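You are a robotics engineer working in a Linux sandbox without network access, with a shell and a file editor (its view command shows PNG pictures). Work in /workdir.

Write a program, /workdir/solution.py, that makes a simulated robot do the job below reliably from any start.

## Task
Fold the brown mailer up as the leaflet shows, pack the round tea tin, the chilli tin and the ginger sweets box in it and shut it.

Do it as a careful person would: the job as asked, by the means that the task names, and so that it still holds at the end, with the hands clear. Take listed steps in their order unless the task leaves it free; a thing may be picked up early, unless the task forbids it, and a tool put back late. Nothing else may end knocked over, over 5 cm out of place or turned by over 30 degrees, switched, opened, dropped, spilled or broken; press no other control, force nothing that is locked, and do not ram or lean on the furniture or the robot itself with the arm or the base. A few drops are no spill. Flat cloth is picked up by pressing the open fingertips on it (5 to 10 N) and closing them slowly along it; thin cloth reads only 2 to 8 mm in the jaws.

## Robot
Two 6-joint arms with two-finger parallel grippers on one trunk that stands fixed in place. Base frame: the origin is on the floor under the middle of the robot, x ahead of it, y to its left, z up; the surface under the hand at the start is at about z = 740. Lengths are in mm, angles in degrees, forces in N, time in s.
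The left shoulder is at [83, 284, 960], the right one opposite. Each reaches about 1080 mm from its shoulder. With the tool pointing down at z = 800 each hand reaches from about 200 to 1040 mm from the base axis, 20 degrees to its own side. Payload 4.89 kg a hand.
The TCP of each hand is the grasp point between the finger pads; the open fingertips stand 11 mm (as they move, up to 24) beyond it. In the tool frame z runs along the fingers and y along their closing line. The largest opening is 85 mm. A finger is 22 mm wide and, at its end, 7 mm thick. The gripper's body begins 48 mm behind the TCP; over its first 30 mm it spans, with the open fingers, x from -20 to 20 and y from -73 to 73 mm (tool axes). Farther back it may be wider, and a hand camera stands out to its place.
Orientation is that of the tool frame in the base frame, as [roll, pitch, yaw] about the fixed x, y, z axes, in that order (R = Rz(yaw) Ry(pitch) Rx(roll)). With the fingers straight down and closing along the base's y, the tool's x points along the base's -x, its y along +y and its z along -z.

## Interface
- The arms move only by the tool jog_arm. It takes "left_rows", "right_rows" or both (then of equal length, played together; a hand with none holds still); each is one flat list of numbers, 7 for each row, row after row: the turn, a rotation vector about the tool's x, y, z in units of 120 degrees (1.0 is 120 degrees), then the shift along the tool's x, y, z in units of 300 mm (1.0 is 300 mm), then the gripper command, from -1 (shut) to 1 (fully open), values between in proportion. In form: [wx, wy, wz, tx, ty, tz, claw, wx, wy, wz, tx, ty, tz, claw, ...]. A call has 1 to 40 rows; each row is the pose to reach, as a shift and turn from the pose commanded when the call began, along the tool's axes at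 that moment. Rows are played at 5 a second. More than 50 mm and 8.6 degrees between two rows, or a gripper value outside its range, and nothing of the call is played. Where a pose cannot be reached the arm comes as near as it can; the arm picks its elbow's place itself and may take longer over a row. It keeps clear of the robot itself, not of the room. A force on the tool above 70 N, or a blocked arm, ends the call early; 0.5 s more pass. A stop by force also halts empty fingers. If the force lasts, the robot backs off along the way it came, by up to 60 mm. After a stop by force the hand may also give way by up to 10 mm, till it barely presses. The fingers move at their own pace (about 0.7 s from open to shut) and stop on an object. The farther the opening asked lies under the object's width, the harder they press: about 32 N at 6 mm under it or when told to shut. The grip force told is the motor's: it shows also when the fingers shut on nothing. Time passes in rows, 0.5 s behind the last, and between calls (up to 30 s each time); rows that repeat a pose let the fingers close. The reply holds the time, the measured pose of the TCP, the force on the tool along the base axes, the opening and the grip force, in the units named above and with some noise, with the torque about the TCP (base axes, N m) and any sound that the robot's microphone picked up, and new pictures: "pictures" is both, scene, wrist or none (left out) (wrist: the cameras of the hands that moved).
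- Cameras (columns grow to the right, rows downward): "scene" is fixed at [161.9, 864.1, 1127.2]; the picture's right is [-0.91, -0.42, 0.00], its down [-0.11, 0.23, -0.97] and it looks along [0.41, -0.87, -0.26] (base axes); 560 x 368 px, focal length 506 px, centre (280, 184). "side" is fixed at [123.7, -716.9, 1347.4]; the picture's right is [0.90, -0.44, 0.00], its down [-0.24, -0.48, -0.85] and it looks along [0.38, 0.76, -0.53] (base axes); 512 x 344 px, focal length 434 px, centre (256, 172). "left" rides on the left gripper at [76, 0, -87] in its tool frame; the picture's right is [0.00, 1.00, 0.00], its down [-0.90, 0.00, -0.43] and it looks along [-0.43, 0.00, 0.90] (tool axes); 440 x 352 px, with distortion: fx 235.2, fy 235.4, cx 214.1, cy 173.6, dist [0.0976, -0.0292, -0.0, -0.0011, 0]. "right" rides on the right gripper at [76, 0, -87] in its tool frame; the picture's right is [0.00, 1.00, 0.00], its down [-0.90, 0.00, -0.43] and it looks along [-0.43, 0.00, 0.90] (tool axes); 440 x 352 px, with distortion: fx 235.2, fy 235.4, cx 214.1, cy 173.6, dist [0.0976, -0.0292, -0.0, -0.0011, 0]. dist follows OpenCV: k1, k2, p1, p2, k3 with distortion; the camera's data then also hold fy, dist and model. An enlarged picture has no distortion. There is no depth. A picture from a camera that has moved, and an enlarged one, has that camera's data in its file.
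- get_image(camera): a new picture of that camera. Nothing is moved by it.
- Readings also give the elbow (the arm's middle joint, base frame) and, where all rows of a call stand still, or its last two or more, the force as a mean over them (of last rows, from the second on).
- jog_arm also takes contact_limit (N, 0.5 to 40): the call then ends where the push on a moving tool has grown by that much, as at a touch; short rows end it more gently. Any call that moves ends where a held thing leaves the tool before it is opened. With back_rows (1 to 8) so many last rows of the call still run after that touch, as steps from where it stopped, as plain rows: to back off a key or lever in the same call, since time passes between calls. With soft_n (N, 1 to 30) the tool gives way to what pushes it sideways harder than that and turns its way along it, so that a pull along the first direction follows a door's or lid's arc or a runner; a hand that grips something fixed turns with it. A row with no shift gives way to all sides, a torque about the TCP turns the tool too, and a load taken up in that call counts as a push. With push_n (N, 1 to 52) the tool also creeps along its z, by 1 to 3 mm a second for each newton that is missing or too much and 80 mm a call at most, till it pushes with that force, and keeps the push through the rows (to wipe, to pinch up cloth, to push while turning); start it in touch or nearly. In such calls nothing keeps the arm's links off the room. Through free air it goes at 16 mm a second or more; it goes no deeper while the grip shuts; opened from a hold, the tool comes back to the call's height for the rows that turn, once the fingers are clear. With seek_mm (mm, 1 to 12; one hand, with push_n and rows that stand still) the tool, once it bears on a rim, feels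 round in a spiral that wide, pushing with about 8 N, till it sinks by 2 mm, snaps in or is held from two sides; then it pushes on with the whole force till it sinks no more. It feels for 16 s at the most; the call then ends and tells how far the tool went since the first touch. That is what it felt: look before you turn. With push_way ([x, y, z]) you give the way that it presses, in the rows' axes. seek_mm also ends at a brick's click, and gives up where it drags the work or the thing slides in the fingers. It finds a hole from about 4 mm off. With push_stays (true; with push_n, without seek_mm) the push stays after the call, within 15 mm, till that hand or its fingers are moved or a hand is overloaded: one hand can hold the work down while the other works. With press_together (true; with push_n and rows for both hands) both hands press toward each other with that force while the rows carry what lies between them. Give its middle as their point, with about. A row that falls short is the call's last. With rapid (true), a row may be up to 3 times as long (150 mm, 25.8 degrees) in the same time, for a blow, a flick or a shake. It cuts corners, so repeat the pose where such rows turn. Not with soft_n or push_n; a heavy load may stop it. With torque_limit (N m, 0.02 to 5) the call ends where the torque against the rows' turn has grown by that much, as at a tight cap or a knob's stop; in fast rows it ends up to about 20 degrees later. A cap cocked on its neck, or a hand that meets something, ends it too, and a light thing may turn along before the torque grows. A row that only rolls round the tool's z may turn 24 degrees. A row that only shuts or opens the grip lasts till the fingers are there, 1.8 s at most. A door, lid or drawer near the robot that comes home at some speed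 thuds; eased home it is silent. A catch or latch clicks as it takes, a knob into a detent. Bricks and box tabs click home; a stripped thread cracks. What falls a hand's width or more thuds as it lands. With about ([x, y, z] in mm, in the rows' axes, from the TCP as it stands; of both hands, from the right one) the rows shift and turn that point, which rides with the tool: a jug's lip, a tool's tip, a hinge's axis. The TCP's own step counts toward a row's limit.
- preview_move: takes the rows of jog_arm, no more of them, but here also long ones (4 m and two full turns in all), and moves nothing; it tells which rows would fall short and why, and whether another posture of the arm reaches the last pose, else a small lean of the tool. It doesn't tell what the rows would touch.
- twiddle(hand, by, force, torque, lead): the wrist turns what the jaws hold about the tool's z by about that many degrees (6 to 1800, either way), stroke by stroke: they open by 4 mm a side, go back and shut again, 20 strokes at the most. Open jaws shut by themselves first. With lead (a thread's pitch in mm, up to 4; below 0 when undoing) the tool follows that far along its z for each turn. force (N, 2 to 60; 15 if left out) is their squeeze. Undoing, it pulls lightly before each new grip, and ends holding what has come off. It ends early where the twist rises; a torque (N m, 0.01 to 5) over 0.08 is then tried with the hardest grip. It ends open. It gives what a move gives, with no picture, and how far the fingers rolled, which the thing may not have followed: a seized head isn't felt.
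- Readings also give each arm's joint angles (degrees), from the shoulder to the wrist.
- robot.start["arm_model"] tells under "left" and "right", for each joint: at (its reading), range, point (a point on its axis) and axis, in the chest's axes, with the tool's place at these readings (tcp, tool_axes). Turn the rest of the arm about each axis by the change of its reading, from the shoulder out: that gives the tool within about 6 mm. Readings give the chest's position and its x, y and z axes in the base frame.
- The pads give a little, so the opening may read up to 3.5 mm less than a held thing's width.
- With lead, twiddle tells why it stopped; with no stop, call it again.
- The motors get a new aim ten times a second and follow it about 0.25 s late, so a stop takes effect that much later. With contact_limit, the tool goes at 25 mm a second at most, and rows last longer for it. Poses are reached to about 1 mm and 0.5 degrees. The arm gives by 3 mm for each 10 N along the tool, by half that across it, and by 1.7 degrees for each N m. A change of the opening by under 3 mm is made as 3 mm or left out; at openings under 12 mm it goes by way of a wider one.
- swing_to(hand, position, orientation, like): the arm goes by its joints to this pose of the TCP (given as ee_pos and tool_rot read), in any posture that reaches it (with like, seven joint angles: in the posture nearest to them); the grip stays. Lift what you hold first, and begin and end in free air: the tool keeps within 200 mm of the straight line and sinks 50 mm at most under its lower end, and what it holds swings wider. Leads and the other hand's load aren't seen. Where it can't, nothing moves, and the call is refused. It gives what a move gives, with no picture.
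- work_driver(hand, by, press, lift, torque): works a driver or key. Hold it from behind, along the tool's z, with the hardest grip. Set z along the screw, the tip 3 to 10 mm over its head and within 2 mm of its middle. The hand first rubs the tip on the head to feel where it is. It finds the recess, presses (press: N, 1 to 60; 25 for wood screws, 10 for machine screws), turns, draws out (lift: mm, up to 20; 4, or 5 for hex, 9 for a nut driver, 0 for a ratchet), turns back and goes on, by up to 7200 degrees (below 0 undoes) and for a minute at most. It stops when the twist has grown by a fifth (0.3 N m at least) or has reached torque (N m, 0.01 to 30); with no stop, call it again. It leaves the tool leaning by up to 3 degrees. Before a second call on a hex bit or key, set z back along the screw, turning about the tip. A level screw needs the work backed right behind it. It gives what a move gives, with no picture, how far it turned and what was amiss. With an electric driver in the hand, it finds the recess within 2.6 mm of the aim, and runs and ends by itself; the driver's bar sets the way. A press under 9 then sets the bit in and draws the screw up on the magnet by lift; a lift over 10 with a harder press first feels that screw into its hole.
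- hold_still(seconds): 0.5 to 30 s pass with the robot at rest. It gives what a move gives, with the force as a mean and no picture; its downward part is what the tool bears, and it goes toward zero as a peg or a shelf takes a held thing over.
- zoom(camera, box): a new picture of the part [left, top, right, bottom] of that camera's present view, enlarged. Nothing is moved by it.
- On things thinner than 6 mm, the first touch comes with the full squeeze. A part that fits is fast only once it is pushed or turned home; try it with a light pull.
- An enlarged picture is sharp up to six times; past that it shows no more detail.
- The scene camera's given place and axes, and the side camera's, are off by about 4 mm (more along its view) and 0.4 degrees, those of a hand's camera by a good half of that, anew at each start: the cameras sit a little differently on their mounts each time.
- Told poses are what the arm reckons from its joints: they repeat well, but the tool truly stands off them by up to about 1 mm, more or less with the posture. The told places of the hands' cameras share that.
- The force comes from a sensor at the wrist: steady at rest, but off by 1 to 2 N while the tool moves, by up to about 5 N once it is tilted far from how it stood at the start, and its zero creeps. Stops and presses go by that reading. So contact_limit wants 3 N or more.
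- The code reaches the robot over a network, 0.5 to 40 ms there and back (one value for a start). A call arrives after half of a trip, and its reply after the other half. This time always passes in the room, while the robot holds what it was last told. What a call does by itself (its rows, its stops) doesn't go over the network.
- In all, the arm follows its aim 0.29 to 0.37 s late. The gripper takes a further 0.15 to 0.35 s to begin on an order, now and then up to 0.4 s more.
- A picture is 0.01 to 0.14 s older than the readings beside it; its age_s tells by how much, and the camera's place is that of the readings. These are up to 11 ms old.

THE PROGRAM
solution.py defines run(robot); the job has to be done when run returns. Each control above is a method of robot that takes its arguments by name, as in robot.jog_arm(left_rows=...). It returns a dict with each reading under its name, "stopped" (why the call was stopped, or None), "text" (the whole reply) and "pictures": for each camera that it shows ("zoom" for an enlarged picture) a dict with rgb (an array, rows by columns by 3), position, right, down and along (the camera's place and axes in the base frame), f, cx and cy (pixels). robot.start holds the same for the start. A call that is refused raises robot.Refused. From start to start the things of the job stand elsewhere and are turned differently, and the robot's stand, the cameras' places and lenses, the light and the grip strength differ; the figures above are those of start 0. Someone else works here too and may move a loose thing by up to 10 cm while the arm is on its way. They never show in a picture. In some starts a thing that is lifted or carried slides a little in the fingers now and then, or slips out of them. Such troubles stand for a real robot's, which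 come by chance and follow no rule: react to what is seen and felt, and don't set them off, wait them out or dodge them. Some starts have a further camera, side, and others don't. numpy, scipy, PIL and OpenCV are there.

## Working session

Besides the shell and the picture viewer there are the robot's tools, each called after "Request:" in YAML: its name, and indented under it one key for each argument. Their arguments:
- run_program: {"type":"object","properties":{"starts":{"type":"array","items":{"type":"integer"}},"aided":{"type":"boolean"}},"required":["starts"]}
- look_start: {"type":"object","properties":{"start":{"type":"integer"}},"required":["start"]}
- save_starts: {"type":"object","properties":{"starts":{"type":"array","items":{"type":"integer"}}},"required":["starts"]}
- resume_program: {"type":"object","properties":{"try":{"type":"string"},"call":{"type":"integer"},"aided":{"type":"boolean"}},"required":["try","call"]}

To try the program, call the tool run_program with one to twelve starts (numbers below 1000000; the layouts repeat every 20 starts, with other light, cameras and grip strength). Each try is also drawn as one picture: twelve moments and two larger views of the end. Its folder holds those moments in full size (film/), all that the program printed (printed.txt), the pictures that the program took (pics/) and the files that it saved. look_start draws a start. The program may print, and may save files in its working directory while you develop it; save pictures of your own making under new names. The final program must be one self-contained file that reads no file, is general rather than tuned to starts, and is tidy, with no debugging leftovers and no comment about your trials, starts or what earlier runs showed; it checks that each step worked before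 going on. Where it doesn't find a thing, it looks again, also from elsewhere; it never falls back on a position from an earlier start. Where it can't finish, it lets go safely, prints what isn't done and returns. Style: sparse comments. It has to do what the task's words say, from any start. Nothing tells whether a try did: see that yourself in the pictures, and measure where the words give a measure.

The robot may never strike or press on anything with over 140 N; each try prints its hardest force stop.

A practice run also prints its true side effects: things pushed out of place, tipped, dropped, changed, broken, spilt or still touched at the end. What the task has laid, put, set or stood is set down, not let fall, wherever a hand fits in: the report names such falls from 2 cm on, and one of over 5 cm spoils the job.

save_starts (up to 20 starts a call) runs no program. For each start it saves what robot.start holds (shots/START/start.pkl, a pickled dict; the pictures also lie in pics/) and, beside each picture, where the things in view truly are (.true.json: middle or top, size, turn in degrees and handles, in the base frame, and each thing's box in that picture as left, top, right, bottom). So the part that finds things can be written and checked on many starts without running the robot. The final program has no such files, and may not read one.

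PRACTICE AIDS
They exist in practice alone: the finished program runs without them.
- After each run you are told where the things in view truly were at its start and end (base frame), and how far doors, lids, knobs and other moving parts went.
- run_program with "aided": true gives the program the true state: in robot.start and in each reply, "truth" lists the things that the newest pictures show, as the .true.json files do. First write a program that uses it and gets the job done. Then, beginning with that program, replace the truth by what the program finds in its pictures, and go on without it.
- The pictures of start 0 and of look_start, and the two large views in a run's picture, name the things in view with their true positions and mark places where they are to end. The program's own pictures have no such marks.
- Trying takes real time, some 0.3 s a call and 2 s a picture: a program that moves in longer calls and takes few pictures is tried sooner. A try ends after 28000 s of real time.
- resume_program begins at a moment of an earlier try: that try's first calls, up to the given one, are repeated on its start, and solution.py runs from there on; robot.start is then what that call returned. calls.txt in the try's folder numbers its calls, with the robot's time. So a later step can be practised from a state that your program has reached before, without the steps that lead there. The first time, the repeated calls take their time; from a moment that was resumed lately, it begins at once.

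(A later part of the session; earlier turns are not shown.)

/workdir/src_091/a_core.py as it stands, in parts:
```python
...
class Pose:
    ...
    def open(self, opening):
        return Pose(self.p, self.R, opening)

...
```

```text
truly, at the end (base frame, mm): brown mailer middle [472.0, -138.0, 741.0], turned -90.0 degrees; round tea tin middle [494.0, -178.0, 754.0], turned -98.0 degrees; brown mailer inside top [476.0, -138.0, 743.0], turned -90.0 degrees; chilli tin middle [448.0, -179.0, 755.0], turned 134.0 degrees; ginger sweets box middle [472.0, -115.0, 753.0], turned 0.0 degrees; brown mailer left wall top middle [472.0, -53.0, 801.0], turned to 86.0 degrees (shut 90.0, open 0.0); brown mailer right wall top middle [472.0, -224.0, 801.0], turned to 88.7 degrees (shut 90.0, open 0.0); brown mailer left outer wall middle [473.0, -50.0, 771.0], turned to 89.5 degrees (shut 90.0, open 0.0); brown mailer right outer wall middle [472.0, -227.0, 771.0], turned to 89.5 degrees (shut 90.0, open 0.0); brown mailer left lid wing middle [473.0, -63.0, 778.0], turned to 93.0 degrees (shut 90.0, open 0.0); brown mailer left front ear middle [442.0, -53.0, 770.0], turned to 89.5 degrees (shut 90.0, open 0.0); brown mailer left inner wall middle [472.0, -57.0, 772.0], turned to 93.2 degrees (shut 90.0, open 0.0); brown mailer right lid wing middle [472.0, -215.0, 778.0], turned to 92.0 degrees (shut 90.0, open 0.0); brown mailer right front ear middle [441.0, -223.0, 770.0], turned to 89.6 degrees (shut 90.0, open 0.0); brown mailer right inner wall middle [472.0, -220.0, 772.0], turned to 90.6 degrees (shut 90.0, open 0.0); brown mailer left back ear middle [502.0, -53.0, 769.0], turned to 89.5 degrees (shut 90.0, open 0.0)
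truly, parts that move: brown mailer right lid wing turns from 90 (shut) to 0 (open) degrees: 0 at the start, 0 to 155.8 on the way, 92 at the end; brown mailer right back ear turns from 90 (shut) to 0 (open) degrees: 0 at the start, -9 to 149.7 on the way, 90 at the end; brown mailer right inner wall turns from 90 (shut) to 0 (open) degrees: 0 at the start, 0 to 109.2 on the way, 90.6 at the end; brown mailer right wall top turns from 90 (shut) to 0 (open) degrees: 0 at the start, 0 to 98.8 on the way, 88.7 at the end; brown mailer right outer wall turns from 90 (shut) to 0 (open) degrees: -0 at the start, -0.1 to 90.4 on the way, 89.5 at the end; brown mailer lid turns from 90 (shut) to 0 (open) degrees: -0 at the start, -2.1 to 90.3 on the way, 90.2 at the end; brown mailer left lid wing turns from 90 (shut) to 0 (open) degrees: 0 at the start, 0 to 156.9 on the way, 93 at the end; brown mailer tuck flap turns from 90 (shut) to 0 (open) degrees: -0 at the start, -0.1 to 109.6 on the way, 89.3 at the end
The mailer is folded, packed and shut.

start 316: the program ran to its end; ended at 911 s after 335 calls; force stops 0; side effects: none; picture: runs/100_start316/film.png
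truly, at the start (base frame, mm): brown mailer middle [359.0, -289.0, 741.0], turned -71.0 degrees; round tea tin middle [299.0, -29.0, 751.0], turned 169.0 degrees; brown mailer inside top [362.0, -288.0, 743.0], turned -71.0 degrees; chilli tin middle [398.0, 8.0, 752.0], turned -73.0 degrees; ginger sweets box middle [502.0, -30.0, 750.0], turned 119.0 degrees; brown mailer right back ear middle [471.0, -366.0, 741.0], turned to 0.0 degrees (shut 90.0, open 0.0); brown mailer right wall top middle [407.0, -432.0, 741.0], turned to 0.0 degrees (shut 90.0, open 0.0); brown mailer right outer wall middle [396.0, -401.0, 741.0], turned to -0.0 degrees (shut 90.0, open 0.0); brown mailer right inner wall middle [417.0, -463.0, 741.0], turned to 0.0 degrees (shut 90.0, open 0.0); brown mailer right lid wing middle [547.0, -330.0, 741.0], turned to 0.0 degrees (shut 90.0, open 0.0); brown mailer right front ear middle [315.0, -418.0, 741.0], turned to -0.0 degrees (shut 90.0, open 0.0); brown mailer back wall middle [438.0, -263.0, 741.0], turned to -0.0 degrees (shut 90.0, open 0.0); brown mailer lid middle [516.0, -237.0, 741.0], turned to -0.0 degrees (shut 90.0, open 0.0); brown mailer front wall middle [280.0, -316.0, 741.0], turned to 0.0 degrees (shut 90.0, open 0.0); brown mailer tuck flap middle [590.0, -212.0, 741.0], turned to -0.0 degrees (shut 90.0, open 0.0); brown mailer left lid wing middle [485.0, -143.0, 741.0], turned to 0.0 degrees (shut 90.0, open 0.0)
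truly, at the end (base frame, mm): brown mailer middle [472.0, -139.0, 741.0], turned -90.0 degrees; round tea tin middle [494.0, -179.0, 754.0], turned 172.0 degrees; brown mailer inside top [476.0, -139.0, 743.0], turned -90.0 degrees; chilli tin middle [447.0, -180.0, 755.0], turned -74.0 degrees; ginger sweets box middle [470.0, -116.0, 753.0], turned 180.0 degrees; brown mailer left wall top middle [472.0, -54.0, 801.0], turned to 87.9 degrees (shut 90.0, open 0.0); brown mailer right wall top middle [472.0, -225.0, 801.0], turned to 88.8 degrees (shut 90.0, open 0.0); brown mailer left outer wall middle [472.0, -51.0, 771.0], turned to 89.5 degrees (shut 90.0, open 0.0); brown mailer right outer wall middle [472.0, -228.0, 771.0], turned to 89.5 degrees (shut 90.0, open 0.0); brown mailer left lid wing middle [473.0, -64.0, 778.0], turned to 93.9 degrees (shut 90.0, open 0.0); brown mailer left front ear middle [442.0, -54.0, 770.0], turned to 89.5 degrees (shut 90.0, open 0.0); brown mailer left inner wall middle [472.0, -58.0, 772.0], turned to 91.4 degrees (shut 90.0, open 0.0); brown mailer right lid wing middle [472.0, -216.0, 778.0], turned to 91.8 degrees (shut 90.0, open 0.0); brown mailer right front ear middle [441.0, -224.0, 770.0], turned to 89.5 degrees (shut 90.0, open 0.0); brown mailer right inner wall middle [472.0, -221.0, 772.0], turned to 90.5 degrees (shut 90.0, open 0.0); brown mailer left back ear middle [502.0, -54.0, 769.0], turned to 89.5 degrees (shut 90.0, open 0.0)
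truly, parts that move: brown mailer right back ear turns from 90 (shut) to 0 (open) degrees: 0 at the start, -9.2 to 151.4 on the way, 90.1 at the end; brown mailer right wall top turns from 90 (shut) to 0 (open) degrees: 0 at the start, 0 to 98.2 on the way, 88.8 at the end; brown mailer right outer wall turns from 90 (shut) to 0 (open) degrees: -0 at the start, -0.1 to 90.5 on the way, 89.5 at the end; brown mailer right inner wall turns from 90 (shut) to 0 (open) degrees: 0 at the start, -1.6 to 109.4 on the way, 90.5 at the end; brown mailer right lid wing turns from 90 (shut) to 0 (open) degrees: 0 at the start, 0 to 155.7 on the way, 91.8 at the end; brown mailer right front ear turns from 90 (shut) to 0 (open) degrees: -0 at the start, -19.9 to 156.7 on the way, 89.5 at the end; brown mailer back wall turns from 90 (shut) to 0 (open) degrees: -0 at the start, -0.1 to 145.4 on the way, 91 at the end; brown mailer lid turns from 90 (shut) to 0 (open) degrees: -0 at the start, -2 to 90.1 on the way, 90.1 at the end
The mailer is folded, packed and shut.

start 317: the program ran to its end; ended at 861 s after 306 calls; force stops 0; side effects: none; picture: runs/100_start317/film.png
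truly, at the start (base frame, mm): brown mailer middle [456.0, -196.0, 741.0], turned -85.0 degrees; round tea tin middle [409.0, 78.0, 751.0], turned 160.0 degrees; brown mailer inside top [460.0, -195.0, 743.0], turned -85.0 degrees; chilli tin middle [546.0, 160.0, 752.0], turned -80.0 degrees; ginger sweets box middle [585.0, 35.0, 750.0], turned -95.0 degrees; mailer leaflet middle [878.0, -271.0, 873.0], turned -88.0 degrees; brown mailer right lid wing middle [629.0, -280.0, 741.0], turned to 0.0 degrees (shut 90.0, open 0.0); brown mailer tuck flap middle [698.0, -176.0, 741.0], turned to -0.0 degrees (shut 90.0, open 0.0); brown mailer right back ear middle [546.0, -297.0, 741.0], turned to 0.0 degrees (shut 90.0, open 0.0); brown mailer lid middle [620.0, -182.0, 741.0], turned to -0.0 degrees (shut 90.0, open 0.0); brown mailer left inner wall middle [441.0, -13.0, 741.0], turned to 0.0 degrees (shut 90.0, open 0.0); brown mailer left lid wing middle [613.0, -84.0, 741.0], turned to 0.0 degrees (shut 90.0, open 0.0); brown mailer back wall middle [539.0, -189.0, 741.0], turned to -0.0 degrees (shut 90.0, open 0.0); brown mailer left back ear middle [528.0, -81.0, 741.0], turned to 0.0 degrees (shut 90.0, open 0.0); brown mailer left wall top middle [443.0, -45.0, 741.0], turned to 0.0 degrees (shut 90.0, open 0.0); brown mailer right wall top middle [468.0, -346.0, 741.0], turned to 0.0 degrees (shut 90.0, open 0.0)
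truly, at the end (base frame, mm): brown mailer middle [484.0, -139.0, 741.0], turned -90.0 degrees; round tea tin middle [506.0, -179.0, 754.0], turned 159.0 degrees; brown mailer inside top [488.0, -139.0, 743.0], turned -90.0 degrees; chilli tin middle [457.0, -181.0, 755.0], turned -81.0 degrees; ginger sweets box middle [482.0, -117.0, 753.0], turned 180.0 degrees; brown mailer left wall top middle [484.0, -54.0, 801.0], turned to 87.3 degrees (shut 90.0, open 0.0); brown mailer right wall top middle [483.0, -224.0, 801.0], turned to 84.7 degrees (shut 90.0, open 0.0); brown mailer left outer wall middle [484.0, -51.0, 771.0], turned to 89.5 degrees (shut 90.0, open 0.0); brown mailer right outer wall middle [483.0, -228.0, 771.0], turned to 89.6 degrees (shut 90.0, open 0.0); brown mailer left front ear middle [453.0, -54.0, 770.0], turned to 89.5 degrees (shut 90.0, open 0.0); brown mailer left lid wing middle [484.0, -62.0, 777.0], turned to 91.2 degrees (shut 90.0, open 0.0); brown mailer left inner wall middle [484.0, -58.0, 772.0], turned to 92.0 degrees (shut 90.0, open 0.0); brown mailer right lid wing middle [484.0, -215.0, 777.0], turned to 91.5 degrees (shut 90.0, open 0.0); brown mailer right front ear middle [453.0, -224.0, 770.0], turned to 89.5 degrees (shut 90.0, open 0.0); brown mailer right inner wall middle [483.0, -221.0, 772.0], turned to 94.8 degrees (shut 90.0, open 0.0); brown mailer left back ear middle [513.0, -54.0, 769.0], turned to 89.5 degrees (shut 90.0, open 0.0)
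truly, parts that move: brown mailer right lid wing turns from 90 (shut) to 0 (open) degrees: 0 at the start, 0 to 154.5 on the way, 91.5 at the end; brown mailer tuck flap turns from 90 (shut) to 0 (open) degrees: -0 at the start, -1.1 to 105.7 on the way, 88.8 at the end; brown mailer right back ear turns from 90 (shut) to 0 (open) degrees: 0 at the start, -5.9 to 148.6 on the way, 89.7 at the end; brown mailer lid turns from 90 (shut) to 0 (open) degrees: -0 at the start, -2.1 to 90.7 on the way, 90.7 at the end; brown mailer left inner wall turns from 90 (shut) to 0 (open) degrees: 0 at the start, 0 to 109.2 on the way, 92 at the end; brown mailer left lid wing turns from 90 (shut) to 0 (open) degrees: 0 at the start, 0 to 155.2 on the way, 91.2 at the end; brown mailer back wall turns from 90 (shut) to 0 (open) degrees: -0 at the start, -0.1 to 143.7 on the way, 91 at the end; brown mailer left back ear turns from 90 (shut) to 0 (open) degrees: 0 at the start, -17.1 to 148.9 on the way, 89.5 at the end
The mailer is folded, packed and shut.

start 318: the program ran to its end; ended at 807 s after 281 calls; force stops 0; side effects: none; picture: runs/100_start318/film.png
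truly, at the start (base frame, mm): brown mailer middle [460.0, -147.0, 741.0], turned -88.0 degrees; round tea tin middle [468.0, 153.0, 751.0], turned 128.0 degrees; brown mailer inside top [464.0, -147.0, 743.0], turned -88.0 degrees; chilli tin middle [572.0, 208.0, 752.0], turned 128.0 degrees; ginger sweets box middle [619.0, 106.0, 750.0], turned -68.0 degrees; brown mailer right back ear middle [546.0, -253.0, 741.0], turned to 0.0 degrees (shut 90.0, open 0.0); brown mailer right wall top middle [465.0, -298.0, 741.0], turned to 0.0 degrees (shut 90.0, open 0.0); brown mailer right outer wall middle [464.0, -265.0, 741.0], turned to -0.0 degrees (shut 90.0, open 0.0); brown mailer right inner wall middle [467.0, -330.0, 741.0], turned to 0.0 degrees (shut 90.0, open 0.0); brown mailer right lid wing middle [629.0, -240.0, 741.0], turned to 0.0 degrees (shut 90.0, open 0.0); brown mailer back wall middle [543.0, -144.0, 741.0], turned to -0.0 degrees (shut 90.0, open 0.0); brown mailer right front ear middle [382.0, -259.0, 741.0], turned to -0.0 degrees (shut 90.0, open 0.0); brown mailer lid middle [625.0, -141.0, 741.0], turned to -0.0 degrees (shut 90.0, open 0.0); brown mailer front wall middle [377.0, -150.0, 741.0], turned to 0.0 degrees (shut 90.0, open 0.0); brown mailer tuck flap middle [703.0, -138.0, 741.0], turned to -0.0 degrees (shut 90.0, open 0.0); brown mailer left inner wall middle [453.0, 36.0, 741.0], turned to 0.0 degrees (shut 90.0, open 0.0)
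truly, at the end (base frame, mm): brown mailer middle [482.0, -140.0, 741.0], turned -90.0 degrees; round tea tin middle [504.0, -180.0, 754.0], turned 131.0 degrees; brown mailer inside top [486.0, -140.0, 743.0], turned -90.0 degrees; chilli tin middle [458.0, -181.0, 755.0], turned 130.0 degrees; ginger sweets box middle [480.0, -116.0, 753.0], turned 0.0 degrees; brown mailer left wall top middle [482.0, -54.0, 801.0], turned to 88.5 degrees (shut 90.0, open 0.0); brown mailer right wall top middle [481.0, -225.0, 801.0], turned to 88.9 degrees (shut 90.0, open 0.0); brown mailer left outer wall middle [482.0, -51.0, 771.0], turned to 89.5 degrees (shut 90.0, open 0.0); brown mailer right outer wall middle [481.0, -228.0, 771.0], turned to 89.5 degrees (shut 90.0, open 0.0); brown mailer left lid wing middle [483.0, -64.0, 778.0], turned to 92.9 degrees (shut 90.0, open 0.0); brown mailer left front ear middle [451.0, -54.0, 770.0], turned to 89.5 degrees (shut 90.0, open 0.0); brown mailer right lid wing middle [482.0, -215.0, 778.0], turned to 93.2 degrees (shut 90.0, open 0.0); brown mailer right front ear middle [451.0, -225.0, 770.0], turned to 89.5 degrees (shut 90.0, open 0.0); brown mailer left inner wall middle [482.0, -58.0, 772.0], turned to 90.9 degrees (shut 90.0, open 0.0); brown mailer right inner wall middle [481.0, -221.0, 772.0], turned to 90.4 degrees (shut 90.0, open 0.0); brown mailer left back ear middle [512.0, -55.0, 769.0], turned to 89.5 degrees (shut 90.0, open 0.0)
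truly, parts that move: brown mailer right back ear turns from 90 (shut) to 0 (open) degrees: 0 at the start, -9.6 to 150.4 on the way, 90 at the end; brown mailer right wall top turns from 90 (shut) to 0 (open) degrees: 0 at the start, 0 to 98.8 on the way, 88.9 at the end; brown mailer right outer wall turns from 90 (shut) to 0 (open) degrees: -0 at the start, -0.1 to 90.4 on the way, 89.5 at the end; brown mailer right inner wall turns from 90 (shut) to 0 (open) degrees: 0 at the start, 0 to 108.5 on the way, 90.4 at the end; brown mailer right lid wing turns from 90 (shut) to 0 (open) degrees: 0 at the start, 0 to 157.4 on the way, 93.2 at the end; brown mailer back wall turns from 90 (shut) to 0 (open) degrees: -0 at the start, -0.1 to 145.6 on the way, 91.1 at the end; brown mailer right front ear turns from 90 (shut) to 0 (open) degrees: -0 at the start, -21.8 to 154.5 on the way, 89.5 at the end; brown mailer lid turns from 90 (shut) to 0 (open) degrees: -0 at the start, -1.5 to 90.2 on the way, 90.2 at the end
The mailer is folded, packed and shut.

start 319: the program ran to its end; ended at 833 s after 300 calls; force stops 0; side effects: none; picture: runs/100_start319/film.png
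truly, at the start (base frame, mm): brown mailer middle [339.0, -267.0, 741.0], turned -75.0 degrees; round tea tin middle [296.0, 37.0, 751.0], turned 139.0 degrees; brown mailer inside top [343.0, -266.0, 743.0], turned -75.0 degrees; chilli tin middle [455.0, 96.0, 752.0], turned 44.0 degrees; ginger sweets box middle [542.0, 66.0, 750.0], turned -52.0 degrees; mailer leaflet middle [736.0, -299.0, 873.0], turned -103.0 degrees; brown mailer right lid wing middle [525.0, -318.0, 741.0], turned to 0.0 degrees (shut 90.0, open 0.0); brown mailer right back ear middle [447.0, -350.0, 741.0], turned to 0.0 degrees (shut 90.0, open 0.0); brown mailer lid middle [499.0, -223.0, 741.0], turned to -0.0 degrees (shut 90.0, open 0.0); brown mailer tuck flap middle [574.0, -202.0, 741.0], turned to -0.0 degrees (shut 90.0, open 0.0); brown mailer back wall middle [420.0, -245.0, 741.0], turned to -0.0 degrees (shut 90.0, open 0.0); brown mailer right wall top middle [379.0, -412.0, 741.0], turned to 0.0 degrees (shut 90.0, open 0.0); brown mailer right inner wall middle [388.0, -443.0, 741.0], turned to 0.0 degrees (shut 90.0, open 0.0); brown mailer right outer wall middle [371.0, -381.0, 741.0], turned to -0.0 degrees (shut 90.0, open 0.0); brown mailer left lid wing middle [473.0, -128.0, 741.0], turned to 0.0 degrees (shut 90.0, open 0.0); brown mailer right front ear middle [289.0, -393.0, 741.0], turned to -0.0 degrees (shut 90.0, open 0.0)
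truly, at the end (base frame, mm): brown mailer middle [473.0, -139.0, 741.0], turned -91.0 degrees; round tea tin middle [495.0, -178.0, 754.0], turned 136.0 degrees; brown mailer inside top [477.0, -139.0, 743.0], turned -91.0 degrees; chilli tin middle [449.0, -179.0, 755.0], turned 44.0 degrees; ginger sweets box middle [472.0, -116.0, 753.0], turned 0.0 degrees; brown mailer left wall top middle [474.0, -54.0, 801.0], turned to 88.3 degrees (shut 90.0, open 0.0); brown mailer right wall top middle [472.0, -225.0, 801.0], turned to 87.4 degrees (shut 90.0, open 0.0); brown mailer left outer wall middle [474.0, -51.0, 771.0], turned to 89.5 degrees (shut 90.0, open 0.0); brown mailer right outer wall middle [472.0, -228.0, 771.0], turned to 89.5 degrees (shut 90.0, open 0.0); brown mailer left front ear middle [444.0, -54.0, 770.0], turned to 89.5 degrees (shut 90.0, open 0.0); brown mailer left lid wing middle [475.0, -63.0, 777.0], turned to 91.9 degrees (shut 90.0, open 0.0); brown mailer left inner wall middle [474.0, -58.0, 772.0], turned to 91.0 degrees (shut 90.0, open 0.0); brown mailer right lid wing middle [473.0, -216.0, 777.0], turned to 92.1 degrees (shut 90.0, open 0.0); brown mailer right front ear middle [442.0, -224.0, 770.0], turned to 89.6 degrees (shut 90.0, open 0.0); brown mailer right inner wall middle [473.0, -221.0, 772.0], turned to 91.9 degrees (shut 90.0, open 0.0); brown mailer left back ear middle [504.0, -54.0, 769.0], turned to 89.5 degrees (shut 90.0, open 0.0)
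truly, parts that move: brown mailer right lid wing turns from 90 (shut) to 0 (open) degrees: 0 at the start, 0 to 155.8 on the way, 92.1 at the end; brown mailer right back ear turns from 90 (shut) to 0 (open) degrees: 0 at the start, -7.4 to 150.2 on the way, 90 at the end; brown mailer lid turns from 90 (shut) to 0 (open) degrees: -0 at the start, -1.7 to 90.8 on the way, 90.8 at the end; brown mailer tuck flap turns from 90 (shut) to 0 (open) degrees: -0 at the start, -0.8 to 106.5 on the way, 88.8 at the end; brown mailer back wall turns from 90 (shut) to 0 (open) degrees: -0 at the start, -0.1 to 144.4 on the way, 91 at the end; brown mailer right wall top turns from 90 (shut) to 0 (open) degrees: 0 at the start, 0 to 98.5 on the way, 87.4 at the end; brown mailer right inner wall turns from 90 (shut) to 0 (open) degrees: 0 at the start, -0.1 to 109 on the way, 91.9 at the end; brown mailer right outer wall turns from 90 (shut) to 0 (open) degrees: -0 at the start, -0.1 to 90.4 on the way, 89.5 at the end
The mailer is folded, packed and shut.

start 320: the program ran to its end; ended at 817 s after 295 calls; force stops 0; side effects: none; picture: runs/100_start320/film.png
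truly, at the start (base frame, mm): brown mailer middle [385.0, -142.0, 741.0], turned -62.0 degrees; round tea tin middle [376.0, 140.0, 751.0], turned -87.0 degrees; brown mailer inside top [388.0, -140.0, 743.0], turned -62.0 degrees; chilli tin middle [497.0, 220.0, 752.0], turned 73.0 degrees; ginger sweets box middle [600.0, 159.0, 750.0], turned -26.0 degrees; mailer leaflet middle [784.0, -208.0, 873.0], turned -99.0 degrees; brown mailer right lid wing middle [578.0, -151.0, 741.0], turned to 0.0 degrees (shut 90.0, open 0.0); brown mailer right back ear middle [508.0, -199.0, 741.0], turned to 0.0 degrees (shut 90.0, open 0.0); brown mailer right inner wall middle [471.0, -303.0, 741.0], turned to 0.0 degrees (shut 90.0, open 0.0); brown mailer right wall top middle [456.0, -275.0, 741.0], turned to 0.0 degrees (shut 90.0, open 0.0); brown mailer right outer wall middle [440.0, -246.0, 741.0], turned to -0.0 degrees (shut 90.0, open 0.0); brown mailer lid middle [531.0, -64.0, 741.0], turned to -0.0 degrees (shut 90.0, open 0.0); brown mailer tuck flap middle [600.0, -27.0, 741.0], turned to -0.0 degrees (shut 90.0, open 0.0); brown mailer back wall middle [459.0, -102.0, 741.0], turned to -0.0 degrees (shut 90.0, open 0.0); brown mailer right front ear middle [363.0, -276.0, 741.0], turned to -0.0 degrees (shut 90.0, open 0.0); tea towel middle [494.0, -579.0, 760.0], its own corners [[497.0, -574.0, 741.0], [414.0, -477.0, 744.0], [557.0, -537.0, 741.0], [481.0, -739.0, 741.0]], 27% lying open
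truly, at the end (base frame, mm): brown mailer middle [482.0, -140.0, 741.0], turned -90.0 degrees; brown mailer inside top [486.0, -140.0, 743.0], turned -90.0 degrees; chilli tin middle [456.0, -181.0, 755.0], turned 76.0 degrees; ginger sweets box middle [479.0, -117.0, 753.0], turned 0.0 degrees; brown mailer left wall top middle [483.0, -54.0, 801.0], turned to 88.8 degrees (shut 90.0, open 0.0); brown mailer right wall top middle [481.0, -225.0, 801.0], turned to 88.4 degrees (shut 90.0, open 0.0); brown mailer left outer wall middle [483.0, -51.0, 771.0], turned to 89.5 degrees (shut 90.0, open 0.0); brown mailer right outer wall middle [481.0, -228.0, 771.0], turned to 89.5 degrees (shut 90.0, open 0.0); brown mailer left front ear middle [452.0, -54.0, 770.0], turned to 89.5 degrees (shut 90.0, open 0.0); brown mailer left lid wing middle [483.0, -64.0, 777.0], turned to 94.2 degrees (shut 90.0, open 0.0); brown mailer left inner wall middle [482.0, -58.0, 772.0], turned to 90.5 degrees (shut 90.0, open 0.0); brown mailer right front ear middle [451.0, -225.0, 770.0], turned to 89.5 degrees (shut 90.0, open 0.0); brown mailer right lid wing middle [482.0, -215.0, 777.0], turned to 94.7 degrees (shut 90.0, open 0.0); brown mailer right inner wall middle [481.0, -221.0, 772.0], turned to 90.9 degrees (shut 90.0, open 0.0); brown mailer left back ear middle [512.0, -55.0, 769.0], turned to 89.5 degrees (shut 90.0, open 0.0); brown mailer right back ear middle [511.0, -225.0, 769.0], turned to 89.5 degrees (shut 90.0, open 0.0)
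truly, parts that move: brown mailer right lid wing turns from 90 (shut) to 0 (open) degrees: 0 at the start, 0 to 159.2 on the way, 94.7 at the end; brown mailer right back ear turns from 90 (shut) to 0 (open) degrees: 0 at the start, -6.9 to 149.3 on the way, 89.5 at the end; brown mailer right inner wall turns from 90 (shut) to 0 (open) degrees: 0 at the start, 0 to 108.9 on the way, 90.9 at the end; brown mailer right wall top turns from 90 (shut) to 0 (open) degrees: 0 at the start, 0 to 98.3 on the way, 88.4 at the end; brown mailer right outer wall turns from 90 (shut) to 0 (open) degrees: -0 at the start, -0.1 to 90.4 on the way, 89.5 at the end; brown mailer lid turns from 90 (shut) to 0 (open) degrees: -0 at the start, -1.8 to 90.5 on the way, 90.5 at the end; brown mailer tuck flap turns from 90 (shut) to 0 (open) degrees: -0 at the start, -0.1 to 108.4 on the way, 89.1 at the end; brown mailer back wall turns from 90 (shut) to 0 (open) degrees: -0 at the start, -0.1 to 144.1 on the way, 91.1 at the end
The mailer is folded, packed and shut.

start 321: the program ran to its end; ended at 790 s after 283 calls; force stops 0; side effects: none; picture: runs/100_start321/film.png
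truly, at the start (base frame, mm): brown mailer middle [326.0, -143.0, 741.0], turned -96.0 degrees; round tea tin middle [383.0, 135.0, 751.0], turned 86.0 degrees; brown mailer inside top [330.0, -144.0, 743.0], turned -96.0 degrees; chilli tin middle [463.0, 154.0, 752.0], turned 150.0 degrees; ginger sweets box middle [562.0, 127.0, 750.0], turned -12.0 degrees; mailer leaflet middle [766.0, -160.0, 873.0], turned -94.0 degrees; brown mailer tuck flap middle [568.0, -167.0, 741.0], turned to -0.0 degrees (shut 90.0, open 0.0); brown mailer right lid wing middle [482.0, -258.0, 741.0], turned to 0.0 degrees (shut 90.0, open 0.0); brown mailer lid middle [491.0, -159.0, 741.0], turned to -0.0 degrees (shut 90.0, open 0.0); brown mailer right back ear middle [397.0, -259.0, 741.0], turned to 0.0 degrees (shut 90.0, open 0.0); brown mailer back wall middle [409.0, -151.0, 741.0], turned to -0.0 degrees (shut 90.0, open 0.0); brown mailer left lid wing middle [501.0, -61.0, 741.0], turned to 0.0 degrees (shut 90.0, open 0.0); brown mailer left back ear middle [418.0, -43.0, 741.0], turned to 0.0 degrees (shut 90.0, open 0.0); brown mailer right outer wall middle [315.0, -261.0, 741.0], turned to -0.0 degrees (shut 90.0, open 0.0); brown mailer right wall top middle [311.0, -294.0, 741.0], turned to 0.0 degrees (shut 90.0, open 0.0); brown mailer right inner wall middle [308.0, -326.0, 741.0], turned to 0.0 degrees (shut 90.0, open 0.0)
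truly, at the end (base frame, mm): brown mailer middle [483.0, -140.0, 741.0], turned -90.0 degrees; round tea tin middle [504.0, -181.0, 754.0], turned 82.0 degrees; brown mailer inside top [487.0, -140.0, 743.0], turned -90.0 degrees; chilli tin middle [458.0, -182.0, 755.0], turned 149.0 degrees; ginger sweets box middle [483.0, -117.0, 753.0], turned 0.0 degrees; brown mailer left wall top middle [483.0, -55.0, 801.0], turned to 88.6 degrees (shut 90.0, open 0.0); brown mailer right wall top middle [482.0, -225.0, 801.0], turned to 86.6 degrees (shut 90.0, open 0.0); brown mailer left outer wall middle [483.0, -51.0, 771.0], turned to 89.5 degrees (shut 90.0, open 0.0); brown mailer right outer wall middle [482.0, -228.0, 771.0], turned to 89.5 degrees (shut 90.0, open 0.0); brown mailer left lid wing middle [484.0, -63.0, 778.0], turned to 91.1 degrees (shut 90.0, open 0.0); brown mailer left front ear middle [453.0, -55.0, 770.0], turned to 89.5 degrees (shut 90.0, open 0.0); brown mailer right lid wing middle [483.0, -216.0, 778.0], turned to 93.3 degrees (shut 90.0, open 0.0); brown mailer left inner wall middle [483.0, -59.0, 772.0], turned to 90.7 degrees (shut 90.0, open 0.0); brown mailer right front ear middle [452.0, -225.0, 770.0], turned to 89.6 degrees (shut 90.0, open 0.0); brown mailer right inner wall middle [482.0, -221.0, 772.0], turned to 92.7 degrees (shut 90.0, open 0.0); brown mailer left back ear middle [513.0, -55.0, 769.0], turned to 89.5 degrees (shut 90.0, open 0.0)
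truly, parts that move: brown mailer tuck flap turns from 90 (shut) to 0 (open) degrees: -0 at the start, -1 to 105.7 on the way, 89.5 at the end; brown mailer right lid wing turns from 90 (shut) to 0 (open) degrees: 0 at the start, 0 to 157.6 on the way, 93.3 at the end; brown mailer lid turns from 90 (shut) to 0 (open) degrees: -0 at the start, -1.5 to 90.1 on the way, 90.1 at the end; brown mailer right back ear turns from 90 (shut) to 0 (open) degrees: 0 at the start, -7.2 to 148.7 on the way, 90 at the end; brown mailer back wall turns from 90 (shut) to 0 (open) degrees: -0 at the start, -0.1 to 144.2 on the way, 91.1 at the end; brown mailer left lid wing turns from 90 (shut) to 0 (open) degrees: 0 at the start, 0 to 155.4 on the way, 91.1 at the end; brown mailer left back ear turns from 90 (shut) to 0 (open) degrees: 0 at the start, -18.3 to 148.8 on the way, 89.5 at the end; brown mailer right outer wall turns from 90 (shut) to 0 (open) degrees: -0 at the start, -0.1 to 90.4 on the way, 89.5 at the end
The mailer is folded, packed and shut.
```

```bash
cd /workdir && f=""; for d in runs/100_*; do f="$f $(ls $d/pics/*_left.png | tail -2 | head -1)"; done; python3 - $f <<'EOF'
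import sys
from PIL import Image, ImageDraw
fs=sys.argv[1:]; W,H=260,200
m=Image.new('RGB',(W*4,H*3))
for i,f in enumerate(fs):
    im=Image.open(f).convert('RGB').crop((85,60,345,260)); ImageDraw.Draw(im).text((3,3),f.split('/')[1],fill=(255,255,0)); m.paste(im,(i%4*W,i//4*H))
m.save('v/packed.png')
EOF
```

```text
(no output)
```

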